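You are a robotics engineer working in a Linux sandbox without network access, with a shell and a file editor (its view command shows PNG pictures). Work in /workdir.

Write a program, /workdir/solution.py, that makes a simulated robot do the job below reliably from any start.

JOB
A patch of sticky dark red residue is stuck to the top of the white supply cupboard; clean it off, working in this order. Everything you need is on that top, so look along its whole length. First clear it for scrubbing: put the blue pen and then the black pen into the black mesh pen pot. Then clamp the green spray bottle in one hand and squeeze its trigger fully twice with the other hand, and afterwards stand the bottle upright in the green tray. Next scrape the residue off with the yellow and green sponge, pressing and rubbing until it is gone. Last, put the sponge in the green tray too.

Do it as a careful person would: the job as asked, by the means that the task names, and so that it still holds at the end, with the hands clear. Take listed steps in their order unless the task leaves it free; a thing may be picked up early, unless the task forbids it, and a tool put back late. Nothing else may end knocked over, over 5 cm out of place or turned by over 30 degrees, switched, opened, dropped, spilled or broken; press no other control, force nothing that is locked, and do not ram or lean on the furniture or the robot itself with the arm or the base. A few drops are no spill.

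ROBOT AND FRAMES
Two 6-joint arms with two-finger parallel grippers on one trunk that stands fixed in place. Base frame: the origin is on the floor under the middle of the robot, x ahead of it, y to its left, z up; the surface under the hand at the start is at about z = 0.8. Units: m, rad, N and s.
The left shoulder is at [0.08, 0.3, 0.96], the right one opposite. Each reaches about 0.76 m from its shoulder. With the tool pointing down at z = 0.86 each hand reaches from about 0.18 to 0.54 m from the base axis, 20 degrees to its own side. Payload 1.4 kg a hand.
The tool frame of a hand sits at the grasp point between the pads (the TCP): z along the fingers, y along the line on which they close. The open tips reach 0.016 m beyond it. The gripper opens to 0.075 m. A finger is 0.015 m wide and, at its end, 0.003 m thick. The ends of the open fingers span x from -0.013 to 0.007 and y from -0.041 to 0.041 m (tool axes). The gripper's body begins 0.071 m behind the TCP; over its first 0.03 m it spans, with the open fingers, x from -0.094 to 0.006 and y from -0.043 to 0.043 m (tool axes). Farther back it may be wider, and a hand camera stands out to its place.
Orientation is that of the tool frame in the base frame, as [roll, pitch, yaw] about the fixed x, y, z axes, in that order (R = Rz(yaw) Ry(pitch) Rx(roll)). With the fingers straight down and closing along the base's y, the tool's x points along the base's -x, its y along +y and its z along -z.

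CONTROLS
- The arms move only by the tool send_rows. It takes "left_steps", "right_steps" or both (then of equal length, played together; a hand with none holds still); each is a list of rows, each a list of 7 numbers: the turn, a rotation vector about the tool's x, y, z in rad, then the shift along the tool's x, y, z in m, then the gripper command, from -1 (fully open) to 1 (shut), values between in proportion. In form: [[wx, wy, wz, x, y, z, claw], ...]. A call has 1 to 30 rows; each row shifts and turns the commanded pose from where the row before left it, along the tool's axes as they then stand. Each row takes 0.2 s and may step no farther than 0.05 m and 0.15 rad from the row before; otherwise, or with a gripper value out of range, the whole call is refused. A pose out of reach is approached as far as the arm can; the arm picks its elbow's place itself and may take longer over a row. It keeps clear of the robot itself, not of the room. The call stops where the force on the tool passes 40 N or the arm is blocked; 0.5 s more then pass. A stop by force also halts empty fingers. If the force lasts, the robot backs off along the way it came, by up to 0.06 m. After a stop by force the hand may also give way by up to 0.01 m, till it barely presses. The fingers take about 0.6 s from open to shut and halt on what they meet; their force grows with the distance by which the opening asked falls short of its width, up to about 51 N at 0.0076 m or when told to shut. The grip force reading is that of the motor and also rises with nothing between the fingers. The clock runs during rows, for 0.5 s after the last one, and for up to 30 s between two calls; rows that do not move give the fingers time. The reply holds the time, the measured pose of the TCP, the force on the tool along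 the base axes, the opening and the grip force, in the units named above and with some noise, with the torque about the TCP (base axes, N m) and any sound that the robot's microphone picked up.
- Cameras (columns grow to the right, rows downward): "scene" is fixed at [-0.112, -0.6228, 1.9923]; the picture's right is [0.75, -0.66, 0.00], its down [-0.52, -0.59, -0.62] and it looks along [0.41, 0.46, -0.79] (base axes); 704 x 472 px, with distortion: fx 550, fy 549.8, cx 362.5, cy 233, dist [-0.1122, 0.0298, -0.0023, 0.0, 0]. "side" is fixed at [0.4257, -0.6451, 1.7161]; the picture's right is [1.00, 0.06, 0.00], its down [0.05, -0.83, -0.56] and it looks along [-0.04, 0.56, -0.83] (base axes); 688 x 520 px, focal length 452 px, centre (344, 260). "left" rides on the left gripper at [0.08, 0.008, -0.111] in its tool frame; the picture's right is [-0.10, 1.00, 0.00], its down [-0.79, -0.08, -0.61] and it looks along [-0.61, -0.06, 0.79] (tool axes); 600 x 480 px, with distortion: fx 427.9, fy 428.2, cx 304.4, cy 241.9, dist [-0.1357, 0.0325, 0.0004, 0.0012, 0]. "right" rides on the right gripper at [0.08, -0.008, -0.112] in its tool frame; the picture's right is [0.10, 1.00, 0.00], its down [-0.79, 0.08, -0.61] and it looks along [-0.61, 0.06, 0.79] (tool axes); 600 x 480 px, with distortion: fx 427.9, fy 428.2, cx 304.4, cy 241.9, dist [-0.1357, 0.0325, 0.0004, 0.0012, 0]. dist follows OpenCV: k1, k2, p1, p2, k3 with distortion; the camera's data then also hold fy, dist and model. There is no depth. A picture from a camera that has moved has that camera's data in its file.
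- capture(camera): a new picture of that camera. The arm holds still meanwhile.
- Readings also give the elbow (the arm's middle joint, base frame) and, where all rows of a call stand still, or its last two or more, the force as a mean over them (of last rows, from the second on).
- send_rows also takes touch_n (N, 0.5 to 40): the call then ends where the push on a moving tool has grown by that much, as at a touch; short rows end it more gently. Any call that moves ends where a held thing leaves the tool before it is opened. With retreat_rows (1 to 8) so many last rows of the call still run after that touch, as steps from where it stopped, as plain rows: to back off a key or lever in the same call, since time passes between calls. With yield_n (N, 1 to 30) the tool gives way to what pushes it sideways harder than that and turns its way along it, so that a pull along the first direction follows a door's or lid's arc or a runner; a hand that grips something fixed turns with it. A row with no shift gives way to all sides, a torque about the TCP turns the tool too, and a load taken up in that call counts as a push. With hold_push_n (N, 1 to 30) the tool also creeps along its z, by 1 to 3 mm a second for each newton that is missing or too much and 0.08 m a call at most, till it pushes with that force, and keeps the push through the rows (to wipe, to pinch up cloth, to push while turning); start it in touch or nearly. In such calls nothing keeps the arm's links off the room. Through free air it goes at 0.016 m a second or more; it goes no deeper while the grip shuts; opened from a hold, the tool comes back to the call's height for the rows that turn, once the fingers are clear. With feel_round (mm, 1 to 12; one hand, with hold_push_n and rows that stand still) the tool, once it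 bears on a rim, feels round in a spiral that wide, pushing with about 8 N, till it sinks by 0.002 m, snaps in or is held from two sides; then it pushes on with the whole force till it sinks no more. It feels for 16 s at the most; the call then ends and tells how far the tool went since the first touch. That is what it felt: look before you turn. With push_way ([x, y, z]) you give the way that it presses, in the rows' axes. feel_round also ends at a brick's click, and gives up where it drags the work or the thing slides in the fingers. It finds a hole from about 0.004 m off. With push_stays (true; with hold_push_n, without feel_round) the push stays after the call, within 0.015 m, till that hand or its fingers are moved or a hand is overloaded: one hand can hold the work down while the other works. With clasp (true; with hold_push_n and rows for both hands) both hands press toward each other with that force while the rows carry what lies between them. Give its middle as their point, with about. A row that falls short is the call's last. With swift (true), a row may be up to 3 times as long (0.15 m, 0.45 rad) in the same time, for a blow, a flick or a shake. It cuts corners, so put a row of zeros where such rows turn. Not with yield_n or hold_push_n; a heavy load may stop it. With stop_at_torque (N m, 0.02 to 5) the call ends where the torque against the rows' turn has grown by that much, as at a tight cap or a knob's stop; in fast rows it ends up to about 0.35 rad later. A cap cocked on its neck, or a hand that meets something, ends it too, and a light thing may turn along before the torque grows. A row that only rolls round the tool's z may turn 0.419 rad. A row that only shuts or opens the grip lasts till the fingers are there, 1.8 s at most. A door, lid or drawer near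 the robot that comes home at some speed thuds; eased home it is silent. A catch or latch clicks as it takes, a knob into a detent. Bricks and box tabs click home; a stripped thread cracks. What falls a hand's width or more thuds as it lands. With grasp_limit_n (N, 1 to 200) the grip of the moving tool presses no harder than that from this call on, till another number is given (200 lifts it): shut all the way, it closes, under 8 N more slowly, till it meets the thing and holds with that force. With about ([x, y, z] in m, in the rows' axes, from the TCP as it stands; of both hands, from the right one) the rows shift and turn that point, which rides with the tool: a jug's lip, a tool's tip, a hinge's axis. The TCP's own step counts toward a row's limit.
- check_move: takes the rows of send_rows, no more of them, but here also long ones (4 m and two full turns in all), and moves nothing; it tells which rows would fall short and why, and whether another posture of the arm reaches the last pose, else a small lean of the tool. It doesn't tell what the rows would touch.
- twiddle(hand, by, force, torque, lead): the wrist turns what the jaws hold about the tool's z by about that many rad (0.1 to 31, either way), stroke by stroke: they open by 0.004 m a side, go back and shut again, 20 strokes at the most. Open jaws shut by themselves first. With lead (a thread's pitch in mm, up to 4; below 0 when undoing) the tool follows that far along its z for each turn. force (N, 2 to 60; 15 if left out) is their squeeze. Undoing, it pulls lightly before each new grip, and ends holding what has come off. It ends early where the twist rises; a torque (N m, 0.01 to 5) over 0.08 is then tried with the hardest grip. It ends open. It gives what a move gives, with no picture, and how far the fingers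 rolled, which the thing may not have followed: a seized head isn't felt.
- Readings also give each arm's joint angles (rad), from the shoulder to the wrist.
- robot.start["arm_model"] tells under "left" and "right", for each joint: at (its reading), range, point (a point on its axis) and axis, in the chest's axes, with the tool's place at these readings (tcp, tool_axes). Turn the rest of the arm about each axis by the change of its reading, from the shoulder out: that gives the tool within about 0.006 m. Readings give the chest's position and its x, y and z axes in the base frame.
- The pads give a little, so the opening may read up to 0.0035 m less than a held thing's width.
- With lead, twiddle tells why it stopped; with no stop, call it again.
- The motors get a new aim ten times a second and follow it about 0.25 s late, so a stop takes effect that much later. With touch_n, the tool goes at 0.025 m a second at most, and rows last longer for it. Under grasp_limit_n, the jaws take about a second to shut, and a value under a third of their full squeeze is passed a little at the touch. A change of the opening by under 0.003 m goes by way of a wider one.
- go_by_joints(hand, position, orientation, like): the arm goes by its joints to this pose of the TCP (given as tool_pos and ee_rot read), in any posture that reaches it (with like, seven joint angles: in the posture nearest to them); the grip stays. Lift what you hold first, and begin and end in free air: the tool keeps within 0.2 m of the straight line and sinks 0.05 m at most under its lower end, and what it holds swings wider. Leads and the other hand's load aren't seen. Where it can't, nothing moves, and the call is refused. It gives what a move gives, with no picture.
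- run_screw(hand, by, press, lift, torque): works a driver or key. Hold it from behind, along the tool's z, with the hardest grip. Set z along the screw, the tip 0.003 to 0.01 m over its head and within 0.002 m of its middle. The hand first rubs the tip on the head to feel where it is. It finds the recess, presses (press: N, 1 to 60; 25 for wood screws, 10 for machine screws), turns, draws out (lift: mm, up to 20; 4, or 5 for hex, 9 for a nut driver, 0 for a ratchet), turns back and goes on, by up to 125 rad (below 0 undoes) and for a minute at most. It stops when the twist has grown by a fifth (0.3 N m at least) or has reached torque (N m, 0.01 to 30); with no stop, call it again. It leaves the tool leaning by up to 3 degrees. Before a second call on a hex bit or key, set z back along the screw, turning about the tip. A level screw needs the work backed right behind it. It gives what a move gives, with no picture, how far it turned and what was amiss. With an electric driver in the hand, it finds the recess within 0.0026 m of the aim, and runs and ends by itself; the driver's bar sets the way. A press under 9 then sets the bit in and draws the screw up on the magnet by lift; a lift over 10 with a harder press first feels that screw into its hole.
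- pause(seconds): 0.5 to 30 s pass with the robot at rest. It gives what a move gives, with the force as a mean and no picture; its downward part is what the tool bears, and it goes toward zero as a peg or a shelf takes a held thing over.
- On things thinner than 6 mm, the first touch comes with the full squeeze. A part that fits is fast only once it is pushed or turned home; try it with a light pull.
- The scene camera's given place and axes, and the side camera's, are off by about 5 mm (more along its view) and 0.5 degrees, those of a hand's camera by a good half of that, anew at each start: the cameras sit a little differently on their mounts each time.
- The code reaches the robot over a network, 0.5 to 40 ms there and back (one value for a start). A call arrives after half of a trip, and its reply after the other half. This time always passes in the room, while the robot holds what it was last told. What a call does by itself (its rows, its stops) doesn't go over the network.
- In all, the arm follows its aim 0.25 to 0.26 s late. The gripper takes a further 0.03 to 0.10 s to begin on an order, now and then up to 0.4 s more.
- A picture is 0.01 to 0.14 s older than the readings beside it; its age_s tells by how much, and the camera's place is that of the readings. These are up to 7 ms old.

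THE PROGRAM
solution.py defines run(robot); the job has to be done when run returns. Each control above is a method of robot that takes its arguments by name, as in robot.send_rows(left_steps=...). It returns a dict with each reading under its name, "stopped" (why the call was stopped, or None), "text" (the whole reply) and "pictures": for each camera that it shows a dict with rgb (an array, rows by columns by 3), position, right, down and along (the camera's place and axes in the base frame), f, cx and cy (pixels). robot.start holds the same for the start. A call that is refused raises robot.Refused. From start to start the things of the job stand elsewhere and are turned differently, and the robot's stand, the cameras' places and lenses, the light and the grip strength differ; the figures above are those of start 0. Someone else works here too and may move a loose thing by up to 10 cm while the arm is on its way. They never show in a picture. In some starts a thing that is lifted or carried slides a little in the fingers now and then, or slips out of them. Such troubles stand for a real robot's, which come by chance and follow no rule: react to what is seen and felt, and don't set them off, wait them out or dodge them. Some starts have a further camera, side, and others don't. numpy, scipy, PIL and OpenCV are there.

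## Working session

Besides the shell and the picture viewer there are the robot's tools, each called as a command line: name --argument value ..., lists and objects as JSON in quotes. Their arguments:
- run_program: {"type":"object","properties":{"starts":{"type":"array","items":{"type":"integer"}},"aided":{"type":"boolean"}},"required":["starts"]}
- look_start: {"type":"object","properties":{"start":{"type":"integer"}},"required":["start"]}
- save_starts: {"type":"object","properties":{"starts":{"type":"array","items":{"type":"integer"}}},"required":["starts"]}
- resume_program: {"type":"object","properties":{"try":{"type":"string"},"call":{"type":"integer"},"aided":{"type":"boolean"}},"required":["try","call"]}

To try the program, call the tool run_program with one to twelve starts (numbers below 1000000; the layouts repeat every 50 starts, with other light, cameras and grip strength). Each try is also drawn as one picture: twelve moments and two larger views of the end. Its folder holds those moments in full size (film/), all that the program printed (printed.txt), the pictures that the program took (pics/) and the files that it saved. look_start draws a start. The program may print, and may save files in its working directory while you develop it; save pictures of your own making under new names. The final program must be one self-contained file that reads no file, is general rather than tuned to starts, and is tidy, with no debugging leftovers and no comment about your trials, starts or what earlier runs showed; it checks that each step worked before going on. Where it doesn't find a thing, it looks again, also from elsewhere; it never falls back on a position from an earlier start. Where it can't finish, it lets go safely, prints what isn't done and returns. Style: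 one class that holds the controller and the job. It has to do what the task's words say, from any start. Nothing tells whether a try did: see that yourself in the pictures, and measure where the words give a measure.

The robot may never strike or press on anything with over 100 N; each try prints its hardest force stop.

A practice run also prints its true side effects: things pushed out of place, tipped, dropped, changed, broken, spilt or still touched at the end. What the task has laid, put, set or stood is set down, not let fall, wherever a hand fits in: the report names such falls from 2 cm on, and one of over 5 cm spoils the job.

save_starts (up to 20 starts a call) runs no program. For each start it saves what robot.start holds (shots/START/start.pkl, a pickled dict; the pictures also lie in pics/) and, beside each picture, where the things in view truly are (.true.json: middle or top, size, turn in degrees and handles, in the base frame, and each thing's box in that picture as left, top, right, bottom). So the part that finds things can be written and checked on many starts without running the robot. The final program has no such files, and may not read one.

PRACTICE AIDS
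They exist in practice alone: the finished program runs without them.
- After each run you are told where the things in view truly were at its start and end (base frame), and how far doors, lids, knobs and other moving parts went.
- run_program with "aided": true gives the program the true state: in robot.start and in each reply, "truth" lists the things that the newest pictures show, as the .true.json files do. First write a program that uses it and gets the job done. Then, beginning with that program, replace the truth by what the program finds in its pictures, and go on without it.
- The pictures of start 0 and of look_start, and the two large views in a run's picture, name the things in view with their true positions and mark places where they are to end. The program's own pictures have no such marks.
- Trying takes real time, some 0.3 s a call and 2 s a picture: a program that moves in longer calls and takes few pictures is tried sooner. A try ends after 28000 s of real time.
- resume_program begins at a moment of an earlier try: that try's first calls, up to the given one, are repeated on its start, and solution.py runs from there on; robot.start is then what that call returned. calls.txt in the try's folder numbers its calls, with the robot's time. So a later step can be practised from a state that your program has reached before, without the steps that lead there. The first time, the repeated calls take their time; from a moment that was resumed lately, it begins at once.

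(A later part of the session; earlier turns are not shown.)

```bash
cd /workdir; cat src/c_move.py
```

```text
    # ------------------------------------------------------------ planning

    def aim(self, hand, pose):
        """The motor angles at which the tool truly is at this pose."""
        q = inverse(hand, pose)
        for _ in range(3):
            q = inverse(hand, pose @ np.linalg.inv(self.frames(hand, q)[-1]) @ forward(hand, q))
        return q

    def obstacles(self, ignore=()):
        """The wall, the robot's trunk and the things not held, as blocks."""
        floor, wall = np.eye(4), self.wall() if 'tray' in self.places else 0.68
        blocks = [block(floor, [(wall, -2, 0), (2, 2, 3)]),
                  block(floor, [(-0.1, -0.45, 0), (0.18, 0.45, 0.89)]),
                  block(floor, [(-0.075, -0.035, 0), (-0.005, 0.035, 1.5)], True),
                  block(floor, [(-0.12, -0.13, 1.47), (0.1, 0.13, 1.8)])]
        blocks += [block(arm_base(hand), [(-0.045, -0.045, -0.1), (0.045, 0.045, 0.04)], True) for hand in SIDES]
        for name in THINGS.keys() - set(ignore) - self.holder.keys():
            if name not in self.places:
                height = max(corners[:, 2].max() for _, corners in THINGS[name].cover)
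                blocks += [block(floor, [(0.25, -0.45, 0), (1, 0.4, TOP + height)])] * int(height > 0.04)
            elif name == 'tray':
                for x, y in ((1, 1), (-1, -1)):
                    blocks.append(block(self.pose(name), np.array([(0.1, 0.13, 0), (0.094, -0.13, 0.05)]) * (x, y, 1)))
                    blocks.append(block(self.pose(name), np.array([(0.1, 0.13, 0), (-0.1, 0.124, 0.05)]) * (x, y, 1)))
            else:
                blocks += [block(self.pose(name), corners, name in ('pot', 'bottle') and len(corners) > 8)
                           for _, corners in THINGS[name].cover]
        return blocks

    def tool_spheres(self, hand):
        """Spheres round the hand and what it holds."""
        spheres = hand_spheres(self.opening[hand])
        for name in (name for name in self.holder if self.holder[name] == hand):
            balls = np.array(BULK[name.split()[-1]])
            spheres = np.vstack([spheres, np.c_[carry(self.in_hand(name), balls[:, :3]), balls[:, 3]]])
        return spheres

    def clearance(self, hand, q, ignore=(), tool=None):
        """The least gap between the arm at these joint angles and anything else; negative out of reach."""
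        centres, radii = self.spheres(hand, q, self.tool_spheres(hand) if tool is None else tool)
        heights = (centres[..., 2] - radii - TOP)[..., :BEFORE_FINGERS if 'top' in ignore else None]
        least = np.minimum(heights.min(-1), (gaps(centres[..., 2:, :], self.obstacles(ignore)) - radii[2:]).min(-1))
        pairs = [(centres[..., 14:, :], radii[14:], centres[..., :9, :], radii[:9] - 0.02)]
        if 'arm' not in ignore:
            other = OTHER[hand]
            pairs.append((centres, radii) + self.spheres(other, self.joints(other), self.tool_spheres(other)))
        for near, near_radii, far, far_radii in pairs:
            squares = ((near ** 2).sum(-1)[..., :, None] + (far ** 2).sum(-1)[..., None, :]
                       - 2 * near @ np.swapaxes(far, -1, -2))
            least = np.minimum(least, (np.sqrt(np.abs(squares)) - near_radii[:, None] - far_radii).min((-1, -2)))
        return np.where(slack(q) > 0.03, least, -1)

    def rate(self, hand, poses, ignore=(), tool=None):
        """A cost for each tool pose: high near the joints' limits or an obstacle, infinite beyond them."""
        q = self.aim(hand, poses)
        cost, able = np.full(len(q), np.inf), slack(q) > 0.05
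        if able.any():
            room = self.clearance(hand, q[able], ignore, tool)
            cost[able] = np.where(room > 0.003, 2 * ramp(room, 0.025, 0) + ramp(slack(q[able]), 0.3, 0.05), np.inf)
        return cost

    def route(self, hand, goal):
        """Corners of a path through the joints that keeps clear of everything, or None."""
        ends = np.array([self.target[hand], goal])
        room = self.clearance(hand, ends) - 0.003
        tips = forward(hand, ends)[:, :3, 3]

        def free(start, end):
            q = np.linspace(start, end, 3 + int(np.abs(end - start).max() / 0.04))
            away = np.linalg.norm(forward(hand, q)[:, None, :3, 3] - tips, axis=-1)
            away = np.maximum(away, 0.1 * np.abs(q[:, None] - ends).max(-1))
            return (self.clearance(hand, q) > np.minimum((room + 0.25 * away).min(1), 0.035)).all()

        if free(*ends):
            return [goal]
        vias = ends[0] + self.rng.uniform(-0.1, 1.1, (1500, 6)) * (goal - ends[0])
        vias += self.rng.uniform(0, 1, (1500, 1)) * self.rng.normal((0, -0.5, -0.1, -0.2, 0, 0), 0.5, (1500, 6))
        vias = vias[self.clearance(hand, vias) > 0.04]
        lengths = np.linalg.norm((vias[:, None] - ends) * (1.5, 1.5, 1.5, 1, 0.7, 0.5), axis=-1).sum(1)
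        outward, inward = [], []
        for via in vias[np.argsort(lengths)][:300:2]:
            leaves, arrives = free(ends[0], via), free(via, goal)
            if leaves and arrives:
                return [via, goal]
            outward += [via] * bool(leaves)
            inward += [via] * bool(arrives)
        return next(([first, second, goal] for first in outward[:25] for second in inward[:25]
                     if free(first, second)), None)

    def viewpoint(self, hand, points, distance):
        """Joint angles from which the hand's camera shows these points well, from a new side."""
        count, rng = 15000, self.rng
        ray = turn(2, rng.uniform(-np.pi, np.pi, count)) @ turn(1, np.pi - rng.uniform(0, 0.9, count))
        eyes = (shift(*points.mean(0)) @ ray @ turn(2, rng.uniform(-np.pi, np.pi, count))
                @ shift(0, 0, -distance * rng.uniform(0.8, 1.4, count)) @ turn(0, -rng.uniform(0.1, 0.4, count)))
        q = self.aim(hand, eyes @ np.linalg.inv(self.mount[hand]))
        eyes, q = eyes[slack(q) > 0.1], q[slack(q) > 0.1]
        eyes, q = (part[self.clearance(hand, q) > 0.04] for part in (eyes, q))
        if not len(q):
            return None
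        x, y, z = np.moveaxis(carry(np.linalg.inv(eyes), points), -1, 0)
        below = np.where(np.abs(x / z) < 0.2, 0.15 * (self.opening[hand] > 0.06), np.abs(x / z) * 0.6 - 0.2)
        shown = (np.abs(x / z) < 0.62) & (y / z > -0.48) & (y / z < below - 0.1)
        rays = points + np.linspace(0.2, 0.8, 7)[:, None, None, None] * (eyes[:, None, :3, 3] - points)
        screens = [block(self.tool(OTHER[hand]), [(-0.09, -0.05, -0.25), (0.03, 0.05, 0.02)])]
        screens += [block(self.pose(name), np.vstack([part[1] for part in THINGS[name].cover]))
                    for name in ('bottle', 'tray', 'pot') if name in self.places]
        shown &= gaps(rays, [screen for screen in screens if gaps(points.mean(0)[None], [screen])[0] > 0]).min(0) > 0
        score = shown.mean(1) - 0.2 * z.mean(1) / distance - 0.03 * np.linalg.norm(q - self.target[hand], axis=1)
        for used in self.viewpoints[-4:]:
            score -= 0.3 * np.exp(-np.linalg.norm(eyes[:, :3, 3] - used, axis=1) / 0.1)
        self.viewpoints.append(eyes[score.argmax(), :3, 3])
        return q[score.argmax()]

    # ------------------------------------------------------------ moving

    def give(self, hand, q):
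        """How far the soft joints give way under the hand's load."""
        force, point = self.load[hand]
        nudged = q[..., None, :] + np.vstack([np.zeros(6), 1e-5 * np.eye(6)])
        work = carry(forward(hand, nudged), [point])[..., 0, :] @ force
        return (work[..., 1:] - work[..., :1]) / 1e-5 / STIFFNESS

    def send(self, hand, poses, **options):
        """Command these tool poses, one a row."""
        claw = 1 - 2 * self.opening[hand] / FULL_OPENING
        for first in range(0, len(poses), 30):
            chain = np.array([self.command[hand], *poses[first:first + 30]])
            rows = [[*map(float, step), float(claw)] for step in between(chain[:-1], chain[1:])]
            self.reply = self.robot.send_rows(**{hand + '_steps': rows}, **options)
            self.command[hand] = chain[-1]
            stopped, short = self.reply['stopped'], 'out of reach' in self.reply['text']
            if stopped or short:
                self.command[hand], self.target[hand] = self.reading(hand), self.joints(hand)
                self.trim[hand] = np.zeros(6)
            if short and not stopped:  # the robot's own aim is then unknown, so it is given a new one
                self.reply = self.robot.go_by_joints(hand=hand, position=self.reply[hand + '_tool_pos'],
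                                                     orientation=self.reply[hand + '_ee_rot'],
                                                     like=self.reply[hand + '_joint angles'])
            self.check_grips()
            require(not short, 'the arm fell short')
            require(not stopped or 'left the tool' in stopped, f'the arm was stopped: {stopped}')

    def check_grips(self):
        """Notice a thing that has slipped out of the fingers."""
        for name, hand in list(self.holder.items()):
            pressed = self.reply[hand + '_opening'] > self.opening[hand] + 0.004
            if not (self.reply[hand + '_grasp_force'] > 1.5 if name == 'sponge' else pressed):
                self.forget_grip(name, resting(self.pose(name), TOP + 0.005 * ('pen' in name)), ANYWHERE)
                raise RuntimeError(f'the {name} slipped out of the fingers')

    def forget_grip(self, name, pose, spread):
        self.load[self.holder.pop(name)] = NO_LOAD
        self.assume(name, pose, spread)

    def follow(self, hand, path, pace=1.0):
        """Run along closely spaced joint angles, making up for load and friction."""
        ways = []
        for step in np.diff(np.vstack([self.target[hand], path]), axis=0):
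            self.drift[hand] = np.clip(self.drift[hand] + step / 0.002, -1, 1)
            ways.append(self.drift[hand])
        give = self.give(hand, path)
        q = path + give + self.trim[hand] + np.array(ways) * (FRICTION + 0.15 * np.abs(give))
        q = np.vstack([inverse(hand, self.command[hand]), np.clip(q, LOWEST + 0.005, HIGHEST - 0.005)])
        poses = forward(hand, q)
        steps = between(poses[:-1], poses[1:])
        effort = np.max([np.linalg.norm(steps[:, :3], axis=1) / 0.135, np.linalg.norm(steps[:, 3:], axis=1) / 0.045,
                         np.abs(np.diff(q, axis=0)).max(1) / 0.16], 0) / pace
        clock = np.concatenate([[0], np.cumsum(effort + 1e-9)])
        ticks = np.arange(int(clock[-1]) + 3)
        speeds = np.minimum(np.minimum(ticks + 1, ticks[::-1] + 0.5) / 2.5, 1)
        times = np.cumsum(speeds) * clock[-1] / speeds.sum()
        self.target[hand] = path[-1]
        self.send(hand, forward(hand, np.transpose([np.interp(times, clock, joint) for joint in q.T])))

    def travel(self, hand, goal, pace=1.0):
        """Go to these joint angles round all obstacles."""
        corners = self.route(hand, goal)
        require(corners, f'no free way for the {hand} arm')
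        self.trim[hand] = np.zeros(6)
        for corner in corners:
            self.follow(hand, np.linspace(self.target[hand], corner, 60)[1:], pace)

    def straight(self, hand, pose, start=None):
        """Joint angles along the straight way of the tool to a pose."""
        start = self.frames(hand, self.target[hand])[-1] if start is None else start
        return self.aim(hand, start @ pose_of(np.linspace(0, 1, 25)[1:, None] * between(start, pose)))

    def glide(self, hand, pose, pace=0.5):
        """Move the tool straight to a pose."""
        path = self.straight(hand, pose)
        require(slack(path).min() > -0.01, f"out of the {hand} arm's reach")
        self.follow(hand, path, pace)

    def miss(self, hand):
        """How far the tool is from where it should be, in its own axes."""
        return between(forward(hand, self.joints(hand)), forward(hand, self.target[hand]))

    def settle(self, hand, tolerance=0.003, tries=3):
        """In free air, correct the command until the tool is where it should be."""
        for _ in range(tries):
            if np.linalg.norm(self.miss(hand) * (0.1, 0.1, 0.1, 1, 1, 1)) < tolerance:
                break
            error = np.clip(self.target[hand] - self.joints(hand), -0.05, 0.05)
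            error[np.abs(error) < 0.1 * FRICTION + 0.001] = 0
            self.trim[hand] += error * np.where(error * self.drift[hand] < 0, 0.2, 0.7)
            self.drift[hand] = np.where(error == 0, self.drift[hand], np.sign(error))
            self.follow(hand, self.target[hand][None])

    def grip(self, hand, opening, **options):
        """Set the fingers; how far they are open then."""
        self.opening[hand] = opening
        self.send(hand, [self.command[hand]] * 3, **options)
        return self.reply[hand + '_opening']

    def park(self, hand):
        goal = PARKED * (SIDES[hand], 1, 1, 1, 1, 1)
        if self.empty(hand) and not np.allclose(self.target[hand], goal):
            self.travel(hand, goal)

    def inspect(self, hand, points, distance, wanted=()):
        """Take the hand's camera to where it shows these points, and look."""
        self.park(OTHER[hand])
        goal = self.viewpoint(hand, points, distance)
        if goal is not None and self.route(hand, goal):
            self.travel(hand, goal)
        return self.look(hand, wanted)
```

```bash
cd /workdir; cat src/d_job.py
```

```text
    # ------------------------------------------------------------ finding, taking and leaving things

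    def draw(self, count, *ranges):
        """Random numbers from each of these ranges."""
        return [self.rng.uniform(low, high, count) for low, high in ranges]

    def empty(self, hand):
        return hand not in self.holder.values()

    def glance(self, wanted=()):
        """Look with the fixed cameras; the names of the things seen."""
        return set().union(*(self.look(camera, wanted) for camera in self.cameras))

    def tour(self, spots=(), wanted=()):
        """Look with the hands at these spots (x, y, size), then all along the top; yields what each look sees."""
        for x, y, size in [*spots, *((0.52, y, 0.18) for y in (0.0, 0.25, -0.35, -0.1, 0.3, 0.1, -0.3, -0.15))]:
            hand = max(filter(self.empty, SIDES), key=lambda hand: SIDES[hand] * (y + 0.12))
            points = (x, y, TOP) + size * np.mgrid[-1:1:7j, -0.8:0.8:5j, 0:1].reshape(3, -1).T
            yield self.inspect(hand, points, 0.3 + size, wanted)

    def find(self, name):
        """Look until a hand's camera has seen a thing, first where it was last seen."""
        spots = [(*self.pose(name)[:2, 3], size) for size in (0.08, 0.14)] if name in self.places else []
        require(any(name in seen for seen in self.tour(spots, [name])), f'the {name} is not to be found')

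    def rate_grip(self, hand, poses, name, opening=FULL_OPENING):
        """The cost of grips on a thing together with that of the way in."""
        bare = hand_spheres(opening)
        return sum(self.rate(hand, poses @ shift(0, 0, -back), (name, 'arm', 'top'), bare) for back in (0, 0.07))

    def reach_for(self, hand, name, grip, opening=FULL_OPENING):
        """Bring the open fingers round a thing, looking on the way to see that it is still there."""
        planned = self.pose(name)

        def check():
            require(name in self.look(hand, [name]) and not moved(planned, self.pose(name)), f'the {name} has moved')

        self.park(OTHER[hand])
        self.grip(hand, opening)
        self.travel(hand, self.aim(hand, planned @ grip @ shift(0, 0, -0.07)))
        check()
        self.glide(hand, self.pose(name) @ grip @ shift(0, 0, -0.036))
        check()
        self.glide(hand, self.pose(name) @ grip @ shift(0, 0, -0.031), 0.3)
        self.settle(hand)
        self.glide(hand, self.pose(name) @ grip, 0.3)
        check()

    def clasp(self, hand, name, widths, force=200, opening=0):
        """Shut the fingers on a thing, and count it as held if they stop at its width."""
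        width = self.grip(hand, opening, grasp_limit_n=force)
        require(widths[0] < width < widths[1], f'the fingers missed the {name}')
        grip = np.linalg.inv(self.tool(hand)) @ self.pose(name)
        grip = turn(2, np.arctan(-grip[1, 0] / grip[0, 0])) @ grip
        grip[1, 3] *= name == 'bottle'
        self.holder[name] = hand
        self.assume(name, grip, GRIPPED)
        self.check_grips()

    def bring(self, name, pose, pace=0.4):
        """Move a held thing straight to a pose."""
        self.glide(self.holder[name], pose @ np.linalg.inv(self.in_hand(name)), pace)

    def carry_to(self, name, pose):
        """Move a held thing to a pose round all obstacles."""
        hand = self.holder[name]
        self.travel(hand, self.aim(hand, pose @ np.linalg.inv(self.in_hand(name))), 0.8)

    def set_down(self, name, pose):
        """Lower a held thing onto a spot until it no longer follows the hand down, let go and draw back."""
        hand = self.holder[name]
        self.bring(name, shift(0, 0, 0.003) @ pose, 0.25)
        self.load[hand], self.trim[hand] = NO_LOAD, np.zeros(6)
        for depth in np.arange(0.004, 0.035, 0.005):
            self.bring(name, shift(0, 0, -depth) @ pose, 0.25)
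            if self.pose(name)[2, 3] > pose[2, 3] - depth + 0.005:
                break
        self.follow(hand, self.joints(hand)[None])
        self.forget_grip(name, resting(self.pose(name), pose[2, 3]), NUDGED)
        self.grip(hand, FULL_OPENING)
        self.back_off(hand, 0.07, 0.02)

    def back_off(self, hand, back, up):
        """Draw the hand back along its fingers and upward, as far as the arm allows."""
        tool = self.frames(hand, self.target[hand])[-1]
        for far, high in ((1, 1), (1, 0.5), (0.6, 1), (1, 0), (0.6, 0.5), (0.3, 0.3)):
            pose = shift(0, 0, up * high) @ tool @ shift(0, 0, -back * far)
            if slack(self.straight(hand, pose))[5:].min() > 0.02:
                return self.glide(hand, pose)

    # ------------------------------------------------------------ the pens

    def pen_spots(self, count):
        """Poses of a pen that stands in the pot, x pointing down and z toward the robot, with their costs."""
        pot = self.pose('pot')[:3, 3]
        swing, lean, sway, aside = self.draw(count, (-0.9, 0.9), (-0.1, 0.42), (-0.12, 0.12), (-0.023, 0.023))
        poses = (shift(*pot) @ turn(2, np.arctan2(pot[1] - 0.3, pot[0] - 0.06) + swing) @ shift(0, aside, 0.055)
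                 @ turn(0, sway) @ turn(1, np.pi / 2 + lean) @ turn(0, np.pi) @ shift(-0.027, 0, 0))
        line = carry(poses, np.linspace((-0.02, 0, 0), (0.072, 0, 0), 12))
        room = 0.032 - np.linalg.norm(line[..., :2] - pot[:2], axis=-1).max(1)
        for name in self.potted:
            room = np.minimum(room, gaps(line, [block(self.pose(name), rod(-0.07, 0.07, 0.001))]).min(1) - 0.009)
        return poses, 2 * np.abs(lean - 0.15) + 2 * np.abs(sway) + 0.3 * np.abs(swing) + 200 * np.maximum(0.02 - room, 0)

    def pen_grip(self, hand, name):
        """A grip near one end of a lying pen from which it can be stood in the pot, or None."""
        end, tilt, roll, along = self.draw(4000, (-1, 1), (-0.3, 0.45), (-0.35, 0.35), (0.038, 0.044))
        grips = (turn(2, np.pi * (end < 0)) @ shift(-along, 0, -0.005) @ turn(0, np.pi + roll) @ turn(1, tilt)
                 @ shift(0, 0, -0.016))
        cost = self.rate_grip(hand, self.pose(name) @ grips, name, 0.04) + 4 * np.abs(roll) + np.abs(tilt - 0.2)
        spots, spot_costs = self.pen_spots(300)
        options = []
        for k in np.argsort(cost)[:200:5]:
            if np.isfinite(cost[k]):
                held = shift(-along[k], 0, 0) @ turn(0, np.pi) @ turn(1, tilt[k]) @ shift(0, 0, -0.011)
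                options.append((cost[k] + np.min(spot_costs + self.rate(hand, spots @ held, (*THINGS, 'arm'))), k))
        best, k = min(options, default=(np.inf, 0))
        note('pen grip', best, tilt[k], roll[k])
        return grips[k] if np.isfinite(best) else None

    def pen_ends(self, name):
        """The turn from a held pen's own frame to one with x toward its longer end and z toward the palm."""
        pen = self.in_hand(name)
        axis = pen[:3, 0] * np.sign(pen[:3, 0] @ pen[:3, 3])
        side = np.cross(axis, (0, 0, 1))
        side /= np.linalg.norm(side)
        change = np.eye(4)
        change[:3, :3] = np.array([axis, side, np.cross(axis, side)]) @ pen[:3, :3]
        return change

    def lift_pen(self, hand, name):
        self.find(name)
        grip = self.pen_grip(hand, name)
        require(grip is not None, f'no grip on the {name}')
        self.reach_for(hand, name, grip, 0.04)
        self.clasp(hand, name, (0.005, 0.014), 25)
        self.back_off(hand, 0.01, 0.035)
        self.look(hand)

    def stow_pen(self, name):
        hand = 'left'
        if name in self.holder:
            self.find('pot')
            self.park(OTHER[hand])
        else:
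            self.lift_pen(hand, name)
        spots, cost = self.pen_spots(3000)
        grip = self.pen_ends(name) @ np.linalg.inv(self.in_hand(name))
        cost += self.rate(hand, spots @ grip, tool=hand_spheres(0.025)) + self.rate(hand, spots @ shift(-0.115, 0, 0) @ grip)
        require(np.isfinite(cost.min()), 'the pot is out of reach')
        note(name, 'spot', cost.min())
        pot, spot = self.pose('pot'), spots[cost.argmin()]

        def over_pot(height):
            return shift(*(self.pose('pot') - pot)[:3, 3]) @ spot @ shift(-height, 0, 0) @ self.pen_ends(name)

        self.carry_to(name, over_pot(0.115))
        self.look(hand)
        self.glance(['pot'])
        require(np.linalg.norm((self.pose('pot') - pot)[:3, 3]) < 0.02, 'the pot has moved')
        self.bring(name, over_pot(0.1))
        self.settle(hand)
        self.bring(name, over_pot(0), 0.3)
        if 'pot' not in self.look(hand) and 'pot' not in self.glance():
            self.bring(name, over_pot(0.115))
            raise RuntimeError('the pot is not round the pen')
        self.forget_grip(name, self.pose(name), LEANING)
        self.potted.add(name)
        self.grip(hand, 0.025)
        self.back_off(hand, 0.05, 0.05)
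        self.check_pen(name)

    def check_pen(self, name):
        """See that a pen stands in the pot; if it lies on the top instead, it is to be fetched again."""
        points = self.pose('pot')[:3, 3] + 0.04 * np.mgrid[-1:2, -1:2, 0:4].reshape(3, -1).T
        for _ in range(3):
            self.inspect('left', points, 0.28)
            if self.search_pot(self.view, name):
                return
        note('pen not seen in pot')
        self.potted.remove(name)
        require(not any(self.search(self.view, name) for _ in self.tour()), f'the {name} missed the pot')
        self.potted.add(name)

    # ------------------------------------------------------------ the bottle

    def head_grips(self, pitch, from_front=False):
        """Grips on the spray head from behind or from the nozzle's side, the fingers pitched downward."""
        return shift(0, 0, 0.207) @ turn(2, np.pi * from_front) @ turn(1, np.pi / 2 + pitch) @ shift(0, 0, -0.002)

    def trigger_grips(self, hand, pitch):
        """Grips from the side with one finger before the trigger and one behind the neck."""
        return (shift(0.015, 0, 0.162) @ turn(2, -SIDES[hand] * np.pi / 2) @ turn(1, np.pi / 2 + pitch)
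                @ shift(0, 0, -0.006))

    def rate_carrying(self, hand, name, poses, grip):
        """The cost of holding a thing at these poses."""
        balls = np.array(BULK[name])
        room = (gaps(carry(poses, balls[:, :3]), self.obstacles([name])) - balls[:, 3]).min(-1)
        return (self.rate(hand, poses @ grip, (name, 'arm', 'top'), hand_spheres(0.045))
                + np.where(room > 0.003, 2 * ramp(room, 0.025, 0), np.inf))

    def best_way(self, hand, grip, start, ends, cost):
        """The number of the cheapest of these poses to which the bottle can be carried straight, and its cost."""
        for k in np.argsort(cost)[:60:3]:
            way = start @ grip @ pose_of(np.linspace(0.2, 1, 12)[:, None] * between(start @ grip, ends[k] @ grip))
            if np.isfinite(cost[k] + self.rate_carrying(hand, 'bottle', way @ np.linalg.inv(grip), grip).max()):
                return k, cost[k]
        return 0, np.inf

    def raised_bottle(self):
        """The bottle's pose when it is lifted just clear of the top, or of the tray if it is over that."""
        return resting(self.pose('bottle'), TOP + (0.075 if self.in_tray('bottle', 0.04) else 0.025))

    def squeezing_place(self, hand, grip):
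        """Where this hand should hold the bottle, the other hand's grip on the trigger there, and the cost."""
        start = self.raised_bottle()
        x, y, yaw, pitch = self.draw(1200, (0.39, 0.52), (-0.12, 0.12), (0.3, 1.2), (-0.35, 0))
        poses = shift(x, y, start[2, 3]) @ turn(2, -SIDES[hand] * yaw)
        grips = self.trigger_grips(OTHER[hand], pitch)
        cost = self.rate_carrying(hand, 'bottle', poses, grip) + self.rate_grip(OTHER[hand], poses @ grips, 'bottle')
        cost += 2 * np.hypot(x - start[0, 3], y - start[1, 3]) + 2 * np.abs(pitch + 0.2)
        k, least = self.best_way(hand, grip, start, poses, cost)
        return poses[k], grips[k], least

    def bottle_place(self, hand, grip):
        """Where in the tray this hand should stand the bottle, leaving room on the right, and the cost."""
        tray = self.pose('tray')
        x, y, yaw = self.draw(1200, (-0.06, 0.06), (-0.09, 0.09), (-0.4, 1.2))
        x, y, _ = carry(tray, np.c_[x, y, 0 * x]).T
        poses = shift(x, y, TOP + 0.003) @ turn(2, -SIDES[hand] * yaw)
        cost = self.rate_grip(hand, poses @ grip, 'bottle') + 0.2 * np.abs(yaw - 0.4)
        cost += sum(self.rate_carrying(hand, 'bottle', shift(0, 0, up) @ poses, grip) for up in (0.005, 0.072))
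        cost += 12 * np.maximum(tray[1, 3] + 0.06 - y, 0)
        return poses[cost.argmin()], cost.min()

    def bottle_grip(self):
        """The cheapest hand and grip from behind with which the rest can be done with the bottle, and the cost."""
        options = []
        for hand in SIDES:
            for pitch in (0.2, 0.35, 0.5):
                grip = self.head_grips(pitch)
                cost = self.rate_grip(hand, (self.pose('bottle') @ grip)[None], 'bottle')[0] + abs(pitch - 0.5)
                cost += self.rate_carrying(hand, 'bottle', self.raised_bottle()[None], grip)[0]
                if np.isfinite(cost):
                    cost += self.bottle_place(hand, grip)[1]
                    cost += self.squeezing_place(hand, grip)[2] if self.squeezes < 2 else 0
                options.append((hand, grip, cost))
        note('bottle grips', np.array([o[2] for o in options]))
        return min(options, key=lambda option: option[2])

    def turn_bottle(self):
        """Take the bottle as it can be reached, and stand it down with its nozzle more away from the robot."""
        start, options = self.raised_bottle(), []
        for hand in SIDES:
            for grip in (self.head_grips(pitch, front) for pitch in (0.3, 0.55, 0.8) for front in (False, True)):
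                cost = self.rate_grip(hand, (self.pose('bottle') @ grip)[None], 'bottle')[0]
                if np.isfinite(cost):
                    x, y, yaw = self.draw(600, (0.41, 0.48), (-0.08, 0.08), (-np.pi, np.pi))
                    poses = shift(x, y, start[2, 3]) @ turn(2, yaw)
                    cost += (self.rate_carrying(hand, 'bottle', shift(0, 0, TOP + 0.01 - start[2, 3]) @ poses, grip)
                             + self.rate_grip(hand, shift(0, 0, TOP - start[2, 3]) @ poses @ grip, 'bottle')
                             + 3 * np.abs(yaw + 0.7).clip(0.3).clip(None, np.abs(yaw - 0.7).clip(0.3) + 0.1))
                    k, least = self.best_way(hand, grip, start, poses, cost)
                    options.append((hand, grip, poses[k], least))
        hand, grip, pose, cost = min(options, key=lambda option: option[3], default=(None, None, None, np.inf))
        require(np.isfinite(cost), 'no grip on the bottle')
        note('turn bottle', hand, heading(start), heading(pose), cost)
        self.lift_bottle(hand, grip)
        self.bring('bottle', pose)
        self.stand_bottle(resting(pose, TOP))

    def lift_bottle(self, hand, grip):
        self.reach_for(hand, 'bottle', grip)
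        raised = self.raised_bottle()
        self.clasp(hand, 'bottle', (0.02, 0.03))
        self.load[hand] = (0, 0, 6.0), carry(self.in_hand('bottle'), [(0, 0, 0.07)])[0]
        self.bring('bottle', raised, 0.3)
        self.look(hand)

    def take_bottle(self):
        """Get the bottle into one hand with its nozzle pointing away; that hand and its grip."""
        for _ in range(3):
            if 'bottle' in self.holder:
                return self.holder['bottle'], np.linalg.inv(self.in_hand('bottle'))
            self.find('bottle')
            hand, grip, cost = self.bottle_grip()
            if cost < 4:
                self.lift_bottle(hand, grip)
            else:
                self.turn_bottle()
        raise RuntimeError('no grip on the bottle')

    def stand_bottle(self, pose):
        hand = self.holder['bottle']
        self.bring('bottle', shift(0, 0, 0.015) @ pose, 0.3)
        self.look(hand)
        self.glance()
        self.set_down('bottle', pose)

    def squeeze(self):
        hand, grip = self.take_bottle()
        other = OTHER[hand]
        pose, pinch, cost = self.squeezing_place(hand, grip)
        require(np.isfinite(cost), 'no room to squeeze the trigger')
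        self.bring('bottle', pose)
        self.settle(hand, 0.005)
        self.look(hand)
        self.reach_for(other, 'bottle', pinch)
        while self.squeezes < 2:
            width = self.grip(other, 0, grasp_limit_n=200)
            clicked = 'click' in self.reply['text']
            self.grip(other, FULL_OPENING)
            note('squeeze', width, clicked)
            require(clicked or 0.047 < width < 0.0545, 'the trigger was not squeezed fully')
            self.squeezes += 1
        self.back_off(other, 0.07, 0)
        self.park(other)

    def in_tray(self, name, margin=0.0):
        """Whether a thing's middle is within the tray's walls, or this much beyond them."""
        place = carry(np.linalg.inv(self.pose('tray')), self.pose(name)[None, :3, 3])[0]
        return (np.abs(place[:2]) < np.array([0.094, 0.124]) + margin).all()

    def check_tray(self):
        if 'tray' not in self.glance(['tray']):
            self.find('tray')

    def stow_bottle(self):
        hand, grip = self.take_bottle()
        self.look(hand)
        self.check_tray()
        self.park(OTHER[hand])
        spot, cost = self.bottle_place(hand, grip)
        require(np.isfinite(cost), 'the tray is out of reach')
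        note('bottle spot', spot[:3, 3], cost)
        tray = self.pose('tray')
        self.bring('bottle', resting(self.pose('bottle'), TOP + 0.075))
        self.bring('bottle', shift(0, 0, 0.072) @ spot)
        self.glance()
        require(not moved(tray, self.pose('tray')), 'the tray has moved')
        self.stand_bottle(spot)
        self.find('bottle')
        require(self.in_tray('bottle'), 'the bottle is not in the tray')

    # ------------------------------------------------------------ the sponge

    def take_sponge(self, hand):
        if 'sponge' in self.holder:
            return
        self.find('sponge')
        flipped, tilt = self.draw(300, (-1, 1), (0, 0.55))
        grips = (turn(2, np.pi * (flipped < 0)) @ shift(0, 0, 0.009) @ turn(0, np.pi) @ turn(1, -tilt)
                 @ shift(0.003, 0, -0.016))
        cost = self.rate_grip(hand, self.pose('sponge') @ grips, 'sponge') + 3 * np.abs(tilt - 0.3)
        require(np.isfinite(cost.min()), 'no grip on the sponge')
        self.reach_for(hand, 'sponge', grips[cost.argmin()])
        self.clasp(hand, 'sponge', (0.03, 0.066), 200, 0.042)
        self.back_off(hand, 0, 0.04)

    def sponge_poses(self, x, y, z, yaw, tilt=0):
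        """Poses of the held sponge with the hand's camera toward the robot when the yaw is zero."""
        return shift(x, y, z) @ turn(2, yaw) @ turn(1, -tilt) @ turn(2, np.pi * (self.in_hand('sponge')[0, 0] > 0))

    def find_residue(self):
        grid = np.mgrid[AREA[0, 0]:self.wall():0.002, AREA[0, 1]:AREA[1, 1]:0.002].T
        fixed = (self.look(camera) for camera in self.cameras)
        for _ in chain(fixed, self.tour()):
            redness = self.redness(grid, 0.002)
            count, labels, stats, _ = cv2.connectedComponentsWithStats((redness > 0.4).astype(np.uint8))
            if count > 1 and stats[1:, 4].max() > 100:
                return grid[labels == 1 + stats[1:, 4].argmax()].mean(0)
        raise RuntimeError('the residue is not to be found')

    def marks(self, hand):
        """The points round the residue's place at which this hand's camera still sees red."""
        grid = self.residue + np.mgrid[-0.085:0.085:0.001, -0.115:0.115:0.001].T
        wanted = np.linalg.norm((grid - self.residue) / (0.07, 0.09), axis=-1) < 1
        unseen, red = wanted.copy(), np.zeros(wanted.shape, bool)
        for _ in range(4):
            points = grid[unseen][::unseen.sum() // 40 + 1]
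            self.inspect(hand, np.c_[points, np.full(len(points), TOP)], 0.3)
            redness = self.redness(grid, 0.001)
            shown = ~np.isnan(redness)
            if shown.any():
                red |= redness > max(0.025, 7 * np.median(np.abs(redness[shown] - np.median(redness[shown]))))
            unseen &= ~shown
            note('marks', red.sum(), float(np.nanmax(redness)) if shown.any() else 0, unseen.sum() / wanted.sum())
            if unseen.sum() < 0.03 * wanted.sum():
                break
        self.park(hand)
        require(unseen.sum() < 0.25 * wanted.sum(), 'the scrubbed place cannot be seen')
        return grid[red]

    def rub(self, hand, centre, strokes):
        """Press the sponge on the top round a point and rub it from side to side by these amounts."""
        grip, reach = np.linalg.inv(self.in_hand('sponge')), max(strokes)
        x, y, yaw = self.draw(800, (-0.03, 0.01), (-0.01, 0.01), (-0.5, 0.5))
        poses = self.sponge_poses(centre[0] + x, centre[1] + y, TOP, yaw)
        cost = 40 * np.hypot(x, y) + 0.5 * np.abs(yaw)
        cost += sum(self.rate_carrying(hand, 'sponge', poses @ shift(0, side * reach, 0), grip) for side in (-1, 1))
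        require(np.isfinite(cost.min()), 'the residue is out of reach')
        pose, point, drag = poses[cost.argmin()], self.in_hand('sponge')[:3, 3], 0.8 * PRESS
        self.carry_to('sponge', shift(0, 0, 0.03) @ pose)
        self.bring('sponge', pose, 0.3)
        self.load[hand] = (0, 0, -PRESS), point
        self.bring('sponge', pose)
        for number, stroke in enumerate(strokes):
            side = (-1) ** number
            goal, way = pose @ shift(0, side * stroke, 0), side * pose[:3, 1]
            self.load[hand] = drag * way - (0, 0, PRESS), point
            self.bring('sponge', goal, 0.5)
            behind = way @ (goal - self.pose('sponge'))[:3, 3]
            drag = np.clip(drag + 100 * behind, 0, 2 * PRESS)
        self.load[hand] = NO_LOAD
        self.bring('sponge', resting(self.pose('sponge'), TOP))
        self.back_off(hand, 0, 0.035)

    def scrub(self):
        hand = 'right'
        if self.residue is None:
            self.residue = self.find_residue()
        self.take_sponge(hand)
        centre = self.residue
        for _ in range(8):
            self.rub(hand, centre, [0.008] * 8 + [0.02] * 6 + [0.035] * 6)
            self.carry_to('sponge', self.sponge_poses(self.residue[0] - 0.02, self.residue[1] - 0.19, TOP + 0.04, 0))
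            marks = self.marks(OTHER[hand])
            if len(marks) < 4:
                return
            some = marks[::len(marks) // 200 + 1]
            near = np.linalg.norm((some[:, None] - some) / (0.035, 0.025), axis=-1) < 1
            centre = some[near[near.sum(1).argmax()]].mean(0)
        raise RuntimeError('some residue stays')

    def stow_sponge(self):
        hand = 'right'
        self.take_sponge(hand)
        self.check_tray()
        self.park(OTHER[hand])
        tray, grip = self.pose('tray'), np.linalg.inv(self.in_hand('sponge'))
        x, y, yaw, tilt = self.draw(4000, (-0.06, 0.06), (-0.09, 0.09), (-0.8, 1.2), (0, 0.5))
        x, y, _ = carry(tray, np.c_[x, y, 0 * x]).T
        poses = self.sponge_poses(x, y, TOP + 0.003 + 0.04 * np.sin(tilt), yaw, tilt)
        cost = 3 * tilt + self.rate_grip(hand, poses @ grip, 'sponge')
        cost += sum(self.rate_carrying(hand, 'sponge', shift(0, 0, up) @ poses, grip) for up in (0, 0.07))
        require(np.isfinite(cost.min()), 'no room for the sponge in the tray')
        spot = poses[cost.argmin()]
        note('sponge spot', spot[:3, 3], tilt[cost.argmin()], cost.min())
        self.carry_to('sponge', shift(0, 0, 0.07) @ spot)
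        self.glance()
        require(not moved(tray, self.pose('tray')), 'the tray has moved')
        self.set_down('sponge', spot)
        self.find('sponge')
        require(self.in_tray('sponge'), 'the sponge is not in the tray')

    # ------------------------------------------------------------ the job

    def get_ready(self):
        """Raise the hands out of the cameras' way and find the things that stand up from the top."""
        for hand in SIDES:
            if self.tool(hand)[2, 3] < TOP + 0.15:
                self.back_off(hand, 0, 0.09)
                self.follow(hand, np.linspace(self.target[hand], [self.target[hand][0], 0, 1.5, 1.2, 0, 0], 30))
            self.park(hand)
        self.glance()
        for name in ('bottle', 'tray', 'pot'):
            if name not in self.places:
                self.find(name)

    def recover(self):
        """After a setback, take the hands out of contact."""
        for hand in SIDES:
            if self.empty(hand):
                self.grip(hand, max(self.opening[hand], min(self.reply[hand + '_opening'] + 0.03, FULL_OPENING)))
                if self.clearance(hand, self.joints(hand)) < 0.02:
                    self.back_off(hand, 0.07, 0.01)
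            elif self.holder.get('sponge') == hand and self.pose('sponge')[2, 3] < TOP + 0.02:
                self.load[hand] = NO_LOAD
                self.back_off(hand, 0, 0.04)

    def attempt(self, *steps):
        """Do these steps; whether that went without a setback."""
        try:
            for step in steps:
                step()
        except (RuntimeError, self.robot.Refused) as trouble:
            print('setback:', trouble)
            note('SETBACK', trouble)
            return False
        return True

    def work(self):
        steps = [('finding the things', self.get_ready),
                 ('the blue pen into the pot', lambda: self.stow_pen('blue pen')),
                 ('the black pen into the pot', lambda: self.stow_pen('black pen')),
                 ('two squeezes of the trigger', self.squeeze),
                 ('the bottle into the tray', self.stow_bottle),
                 ('scrubbing off the residue', self.scrub),
                 ('the sponge into the tray', self.stow_sponge)]
        failures = 0
        while steps and failures < TRIES:
            if self.attempt(steps[0][1]):
                steps, failures = steps[1:], 0
            else:
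                failures += 1
                self.attempt(self.recover)
        for hand in SIDES:
            self.attempt(lambda: self.park(hand))
        print('not done: ' + '; '.join(title for title, _ in steps) if steps else 'all done')
```

```bash
cd /workdir; cat src/z_dev.py; cat tools/build.sh tools/x_all.py; cat tools/show.py; cat tools/evalu.py; cat tools/dv.py; cat /tmp/t7.py; ls runs; ls runs/016*
```

```text
# ---- practice harness (not part of the program)
import pickle as _pk, time as _tm, copy as _cp, sys as _sy
def _frames():
    fr = _sy._getframe(2)
    while fr:
        yield fr
        fr = fr.f_back
class _Rec:
    def __init__(s, robot):
        s._r = robot; s.start = robot.start; s.Refused = robot.Refused; s.log = [('start', {}, robot.start, None)]; s.c = None
    def __getattr__(s, name):
        f = getattr(s._r, name)
        def g(**kw):
            r = f(**kw)
            c = s.c
            frs = list(_frames())
            note = dict(cpu=_tm.process_time(), fn=[fr.f_code.co_name for fr in frs if fr.f_code.co_name[0] not in '<_'][:7],
                        wanted=next((fr.f_locals.get('wanted') for fr in frs if fr.f_code.co_name == 'look'), None),
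                        snap=_cp.deepcopy({k: v for k, v in c.__dict__.items() if k not in ('robot', 'reply', 'look', 'view') and (k != 'covariance' or name == 'capture')}))
            s.log.append((name, kw, r, note))
            return r
        return g
_notes = []
def note(*a):
    _notes.append('%d: ' % _R[0].log.__len__() + ' '.join(np.array2string(x, precision=3, suppress_small=True) if isinstance(x, np.ndarray) else '%.4g' % x if isinstance(x, float) else str(x) for x in a))
_R = []
def run(robot):
    rec = _Rec(robot); _R.append(rec)
    try:
        if 'RESUME' in globals():
            L = _pk.load(open('/workdir/runs/%s/log.pkl' % RESUME[0], 'rb')); i = RESUME[1]
            rec.start = L[0][2]; rec.log[0] = L[0]; c = rec.c = Cleaner(rec)
            c.covariance = [e for e in L[:i + 1] if e[0] == 'capture'][-1][3]['snap']['covariance']
            c.__dict__.update(L[i][3]['snap']); c.reply = robot.start
            for h in SIDES:
                if np.ndim(c.load[h][0]) == 0: c.load[h] = NO_LOAD
                for row in L[i][1].get(h + '_steps', []): c.command[h] = c.command[h] @ pose_of(row[:6])
        else:
            c = rec.c = Cleaner(rec)
        _main(c)
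    finally:
        _pk.dump(rec.log, open('log.pkl', 'wb'))
        open('notes.txt', 'w').write('\n'.join(_notes) + '\n')
        print('cpu', round(_tm.process_time()))
#!/bin/bash
cd /workdir
if [ "$1" = final ]; then cat src/[a-y]_*.py > solution.py; else cat src/[a-y]_*.py src/z_dev.py $1 > solution.py; fi
python3 -m py_compile solution.py
def _main(c):
    c.work()
    c.glance()
"""show.py run [first last] : list the calls;  show.py run pics i j k.. [-r raw] [-sN scale] : redo these looks with the current code"""
import sys;sys.path.insert(0,'/workdir/tools')
from dv import *
import copy
def openlog(d):
    d=d if '/' in d else glob.glob('/workdir/runs/'+d.replace(':','_start'))[0]
    return pickle.load(open(d+'/log.pkl','rb'))
def restore(L,i):
    r=Fake(L[0][2]);c=M.Cleaner(r);k=max([j for j in range(i+1) if L[j][0]=='capture'],default=None)
    if k: c.covariance=L[k][3]['snap']['covariance'].copy()
    c.__dict__.update(copy.deepcopy(L[i][3]['snap']));c.reply=next(L[j][2] for j in range(i,-1,-1) if L[j][0]!='capture');spy(c)
    if L[i][0]=='capture': r.pic=L[i][2]['pictures'][L[i][1]['camera']]
    return c
def listing(L,a=1,b=None):
    for i,(n,kw,rep,note) in list(enumerate(L))[a:b]:
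        fn='<'.join(f for f in note['fn'] if f not in('send','follow','capture','look','run','g'))[:44]
        if n=='capture':
            c=restore(L,i);seen=c.look(kw['camera'],note['wanted'] or ());print(i,'PIC',kw['camera'],fn,'::',versus(c,rep.get('truth',[]),seen),'UNSEEN' if set(c.holder)-seen else '');continue
        c=restore(L,i);h=next((k[:-6] for k in kw if k.endswith('_steps')),'left')
        print(i,h[0],len(kw.get(h+'_steps',[])),fn,'t%.0f'%rep['time'],np.round(c.tool(h)[:3,3],3),'miss',np.round(1e3*(M.forward(h,c.joints(h))-M.forward(h,c.target[h]))[:3,3]).astype(int),'op %.4f gf %.0f'%(rep[h+'_opening'],rep[h+'_grasp_force']),'F',np.round(rep[h+'_ft_force']).astype(int),(rep['stopped'] or '')[:70],*[l[:60] for l in rep['text'].split('\n') if 'heard' in l or 'out of reach' in l])
def pics(L,idx,raw=False):
    ims=[]
    for i in idx:
        c=restore(L,i);cam=L[i][1]['camera']
        if raw: im=np.ascontiguousarray(np.array(c.robot.pic['rgb'])[...,::-1]);seen=[]
        else: seen=c.look(cam,L[i][3]['wanted'] or ());im=picture(c,c.view)
        cv2.putText(im,'%d %s'%(i,' '.join(sorted(k[:3] for k in seen))),(4,im.shape[0]-8),0,.8,(0,255,255),2);ims.append(im)
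    return ims
if __name__=='__main__':
    a=[x for x in sys.argv[1:] if x[0]!='-'];o=[x for x in sys.argv[1:] if x[0]=='-'];L=openlog(a[0])
    if a[1:2]==['pics']:
        idx=[j for x in a[2:] for j in (range(int(x.split(':')[0]),min(len(L),int(x.split(':')[1])+1)) if ':' in x else [int(x)]) if L[j][0]=='capture']
        if '-h' in o: idx=[j for j in idx if L[j][1]['camera'] in M.SIDES]
        sc=next((float(x[2:]) for x in o if x[1]=='s'),.6);cv2.imwrite('/workdir/view/a.png',mont(pics(L,idx,'-r' in o),min(len(idx),int(2.5/sc)),sc))
    else: listing(L,*map(int,a[1:]))
def rectified(L,i,centre,half=.1,res=.0005):
    c=restore(L,i);v=c.capture(L[i][1]['camera']);g=np.mgrid[half:-half:-res,half:-half:-res].transpose(1,2,0)+centre
    im=M.sample(v.rgb,c.top_pixels(v,g));im=np.clip(np.nan_to_num(im[...,::-1])**.8*210,0,255).astype('uint8');cv2.putText(im,str(i),(4,20),0,.7,(0,255,255),2);return im
"""evalu.py runs.. : redo all looks; list things that are in sight but unseen, and wrong estimates"""
import sys;sys.path.insert(0,'/workdir/tools')
from show import *
from collections import Counter
from multiprocessing import Pool
def one(d):
    L=openlog(d);out=[];cnt=Counter()
    for i,(n,kw,rep,note) in enumerate(L):
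        if n!='capture': continue
        c=restore(L,i);res={};tr=c.track
        def track(v,name): res[name]=r=tr(v,name);return r
        c.track=track;seen=c.look(kw['camera'],note['wanted'] or ());cam=kw['camera'][:2]
        for name in M.THINGS:
            if name in seen:
                cnt[name,'ok']+=1;v=versus(c,rep.get('truth',[]),[name]).split()
                if v and np.linalg.norm(list(map(float,v[1:4])))>16: out.append(f'{i}{cam}:WRONG '+' '.join(v));cnt[name,'wrong']+=1
            elif res.get(name) is False: out.append(f'{i}{cam}:{name[:3]}'+'*'*(name in c.holder));cnt[name,'miss']+=1
    return d,out,cnt
if __name__=='__main__':
    tot=Counter()
    with Pool(2) as p:
        for d,out,cnt in p.imap(one,sys.argv[1:]): print(d,' '.join(out));tot+=cnt
    print(' | '.join('%s %d/%d/%d'%(n,tot[n,'ok'],tot[n,'miss'],tot[n,'wrong']) for n in M.THINGS))
"""offline helpers"""
import sys,pickle,json,time,glob,os;sys.path.insert(0,'/workdir/tools')
import numpy as np,cv2
from mont import mont
np.set_printoptions(precision=3,suppress=True,linewidth=200)
def load():
    src=''.join(open(f).read() for f in sorted(glob.glob('/workdir/src/[a-y]_*.py')))
    open('/workdir/view/cat.py','w').write(src);sys.path.insert(0,'/workdir/view');import cat;return cat
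M=load()
def truth(things):
    d={};pens=[]
    for t in things:
        n=t['name']
        if 'top' in t: continue
        if n=='pen':
            if not any(np.allclose(t['centre'],p[:3,3]) for p in pens): pens.append(M.shift(*t['centre'])@M.turn(2,np.radians(t['yaw'])))
        k={'returns tray':'tray','small spray bottle':'bottle','whiteboard wiper':'wiper','pen pot':'pot'}.get(n)
        if k: d[k]=M.shift(*t['centre'][:2],t['foot_top_z'][0])@M.turn(2,np.radians(t['yaw']+180*(k=='bottle')))@M.shift(-.0085*(k=='bottle'),0,0)
        if n=='sponge':
            c=np.array(t['corners']);a,b=c[1]-c[0],c[2]-c[1];a=a if np.linalg.norm(a[:2])>np.linalg.norm(b[:2]) else b
            d['sponge']=M.shift(*t['centre'][:2],t['centre'][2]-.016)@M.turn(2,np.arctan2(a[1],a[0]))
    d['pens']=pens;return d
def start_truth(s): return truth(sum([json.load(open(f))['things'] for f in sorted(glob.glob(f'/workdir/shots/{s}/pics/*.true.json'))[::-1]],[]))
def errors(c,T):
    out=[]
    for n in M.THINGS:
        if n not in c.places: out.append(f'{n[:5]} ----');continue
        p=c.pose(n);t=T.get(n) if 'pen' not in n else min(T['pens'],key=lambda t:np.linalg.norm(t[:3,3]-p[:3,3]),default=None)
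        if t is None: out.append(f'{n[:5]} ??');continue
        if n=='black pen': t=t@M.shift(-.004,0,0)
        a=np.degrees(M.heading(p)-M.heading(t));per=360 if n in('bottle','blue pen') else 180;a=0 if n=='pot' else (a+per/2)%per-per/2
        out.append('%s %3.0f %3.0f %3.0f°'%(n[:5],*(1e3*(p-t)[:2,3]),a))
    return ' | '.join(out)
def picture(c,view,mask=False,scale=1):
    im=np.clip(np.nan_to_num(view.rgb[...,::-1])**.8*200,0,255).astype('uint8');im=cv2.resize(im,None,fx=scale,fy=scale,interpolation=cv2.INTER_CUBIC)
    def dots(parts,pose,maps):
        rim=M.outline(view,parts,pose,3)
        if not rim.count: return
        u=np.clip(0.0006*view.focal/np.linalg.norm(M.carry(pose,parts[0][1]).mean(0)),1,2.5);off,vis=M.edges(view,maps,rim,3,u);off=off/u
        for p,o,v in zip(rim.pixels,off,vis):
            if np.abs(p).max()<3000: cv2.circle(im,tuple(np.rint(((p+.5)*scale-.5)*8).astype(int)),5,(160,160,160) if not v else (255,255,0) if abs(o)<1.5 else (0,0,255) if np.isnan(o) else (255,0,255),-1,cv2.LINE_AA,3)
    for n in c.places:
        T=np.linalg.inv(c.eye(view))@c.pose(n);dots(M.THINGS[n].parts,T,c.evidence(view,n,np.linalg.norm(M.carry(T,M.THINGS[n].parts[0][1]).mean(0))))
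    if view.camera in M.SIDES: dots(M.gripper(c.reply[view.camera+'_opening']).parts,np.linalg.inv(c.mount[view.camera]),view.maps)
    if mask:
        d=cv2.resize(c.cover(view)[0],im.shape[1::-1],interpolation=cv2.INTER_NEAREST)<50;e=cv2.morphologyEx(d.astype('uint8'),cv2.MORPH_GRADIENT,np.ones((2,2)))>0;im[e]=(0,255,255)
    return im
class Fake:
    def __init__(s,start): s.start=start;s.pic=None
    def capture(s,camera): return {'pictures':{camera:s.pic}}
def spy(c):
    cap=c.capture
    def f(cam): c.view=cap(cam);return c.view
    c.capture=f
NAMES={'returns tray':'tray','small spray bottle':'bottle','whiteboard wiper':'wiper','pen pot':'pot','sponge':'sponge'}
MID={'tray':(0,0,.025),'bottle':(.0085,0,.1125),'wiper':(0,0,.014),'pot':(0,0,.049),'sponge':(0,0,.016),'blue pen':(0,0,0),'black pen':(0,0,0)}
def versus(c,things,names=None):
    out=[]
    for n in M.THINGS:
        if n not in c.places or (names is not None and n not in names): continue
        P=c.pose(n);p=M.carry(P,[MID[n]])[0];ts=[t for t in things if 'centre' in t and (NAMES.get(t['name'])==n or t['name']=='pen'==n[-3:])]
        if not ts: continue
        t=min(ts,key=lambda t:np.linalg.norm(t['centre']-p));e=1e3*(p-t['centre'])
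        tilt=np.degrees(np.arcsin(abs(P[2,0])) if 'pen' in n else np.arccos(min(1,P[2,2])))
        out.append('%s%s %.0f %.0f %.0f'%(n[:3],'*'*(n in c.holder),*e)+(' t%.0f/%s'%(tilt,t.get('tilt','')) if tilt>2 or t.get('tilt',0)>2 else ''))
    return ' | '.join(out)
import sys;sys.path.insert(0,'/workdir/tools')
from show import *
ims=[]
for d in sys.argv[1:]:
    L=openlog(d)
    for i,(n,kw,rep,note) in enumerate(L):
        if n=='capture' and 'check_pen' in note['fn'] and 'tour' not in note['fn']:
            c=restore(L,i);c.look(kw['camera']);name='black pen' if 'black pen' in c.potted else 'blue pen';t=time.time();ok=c.search_pot(c.view,name)
            print(d,i,name,ok,versus(c,rep['truth'],['pot',name]),round(time.time()-t,1));v=c.view
            m=M.project(v,M.carry(np.linalg.inv(c.eye(v))@c.pose('pot'),[(0,0,.06)]))[0];im=picture(c,v,False,2);ims.append(cv2.warpAffine(im,np.array([[1,0,200-2*m[0]],[0,1,200-2*m[1]]]),(400,400)));cv2.putText(ims[-1],f'{d} {i} {ok}',(4,16),0,.6,(0,255,255),2)
cv2.imwrite('view/a.png',mont(ims[:20],5,.9))
003_start0
004_start0
005_start0
005_start3
005_start9
006_start0
007_start0
008_start0
009_start0
010_start0
011_start0
012_start1
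012_start2
013_start1
014_start2
015_start2
016_start0
calls.txt
film
film.png
log.pkl
notes.txt
pics
printed.txt
solution.py
```

```bash
cd /workdir; export OMP_NUM_THREADS=1; python3 /tmp/t7.py 016:0 014:2; cat runs/016_start0/notes.txt
```

```text
016:0 33 blue pen True pot -3 4 0 | blu -0 5 -2 t74/68 0.9
016:0 117 black pen False pot -2 4 0 | bla -14 13 19 t89/93 0.8
016:0 119 black pen False pot -2 4 0 | bla -14 13 19 t89/93 0.8
016:0 121 black pen False pot -3 4 0 | bla -14 13 19 t89/93 0.7
11: pen grip 0.2086 0.07095 0.0006625
22: blue pen spot 0.3453
38: pen grip 0.4612 0.2086 -0.003756
46: SETBACK the black pen has moved
51: pen grip 0.398 0.2143 -0.0001227
59: SETBACK the black pen has moved
66: pen grip 0.4037 0.2017 -0.004042
74: SETBACK the black pen has moved
79: pen grip 0.5243 0.1894 -0.001289
87: SETBACK the black pen has moved
92: pen grip 0.4184 0.195 -0.002801
104: black pen spot 0.913
122: pen not seen in pot
136: SETBACK the black pen missed the pot
161: SETBACK the black pen is not to be found
```

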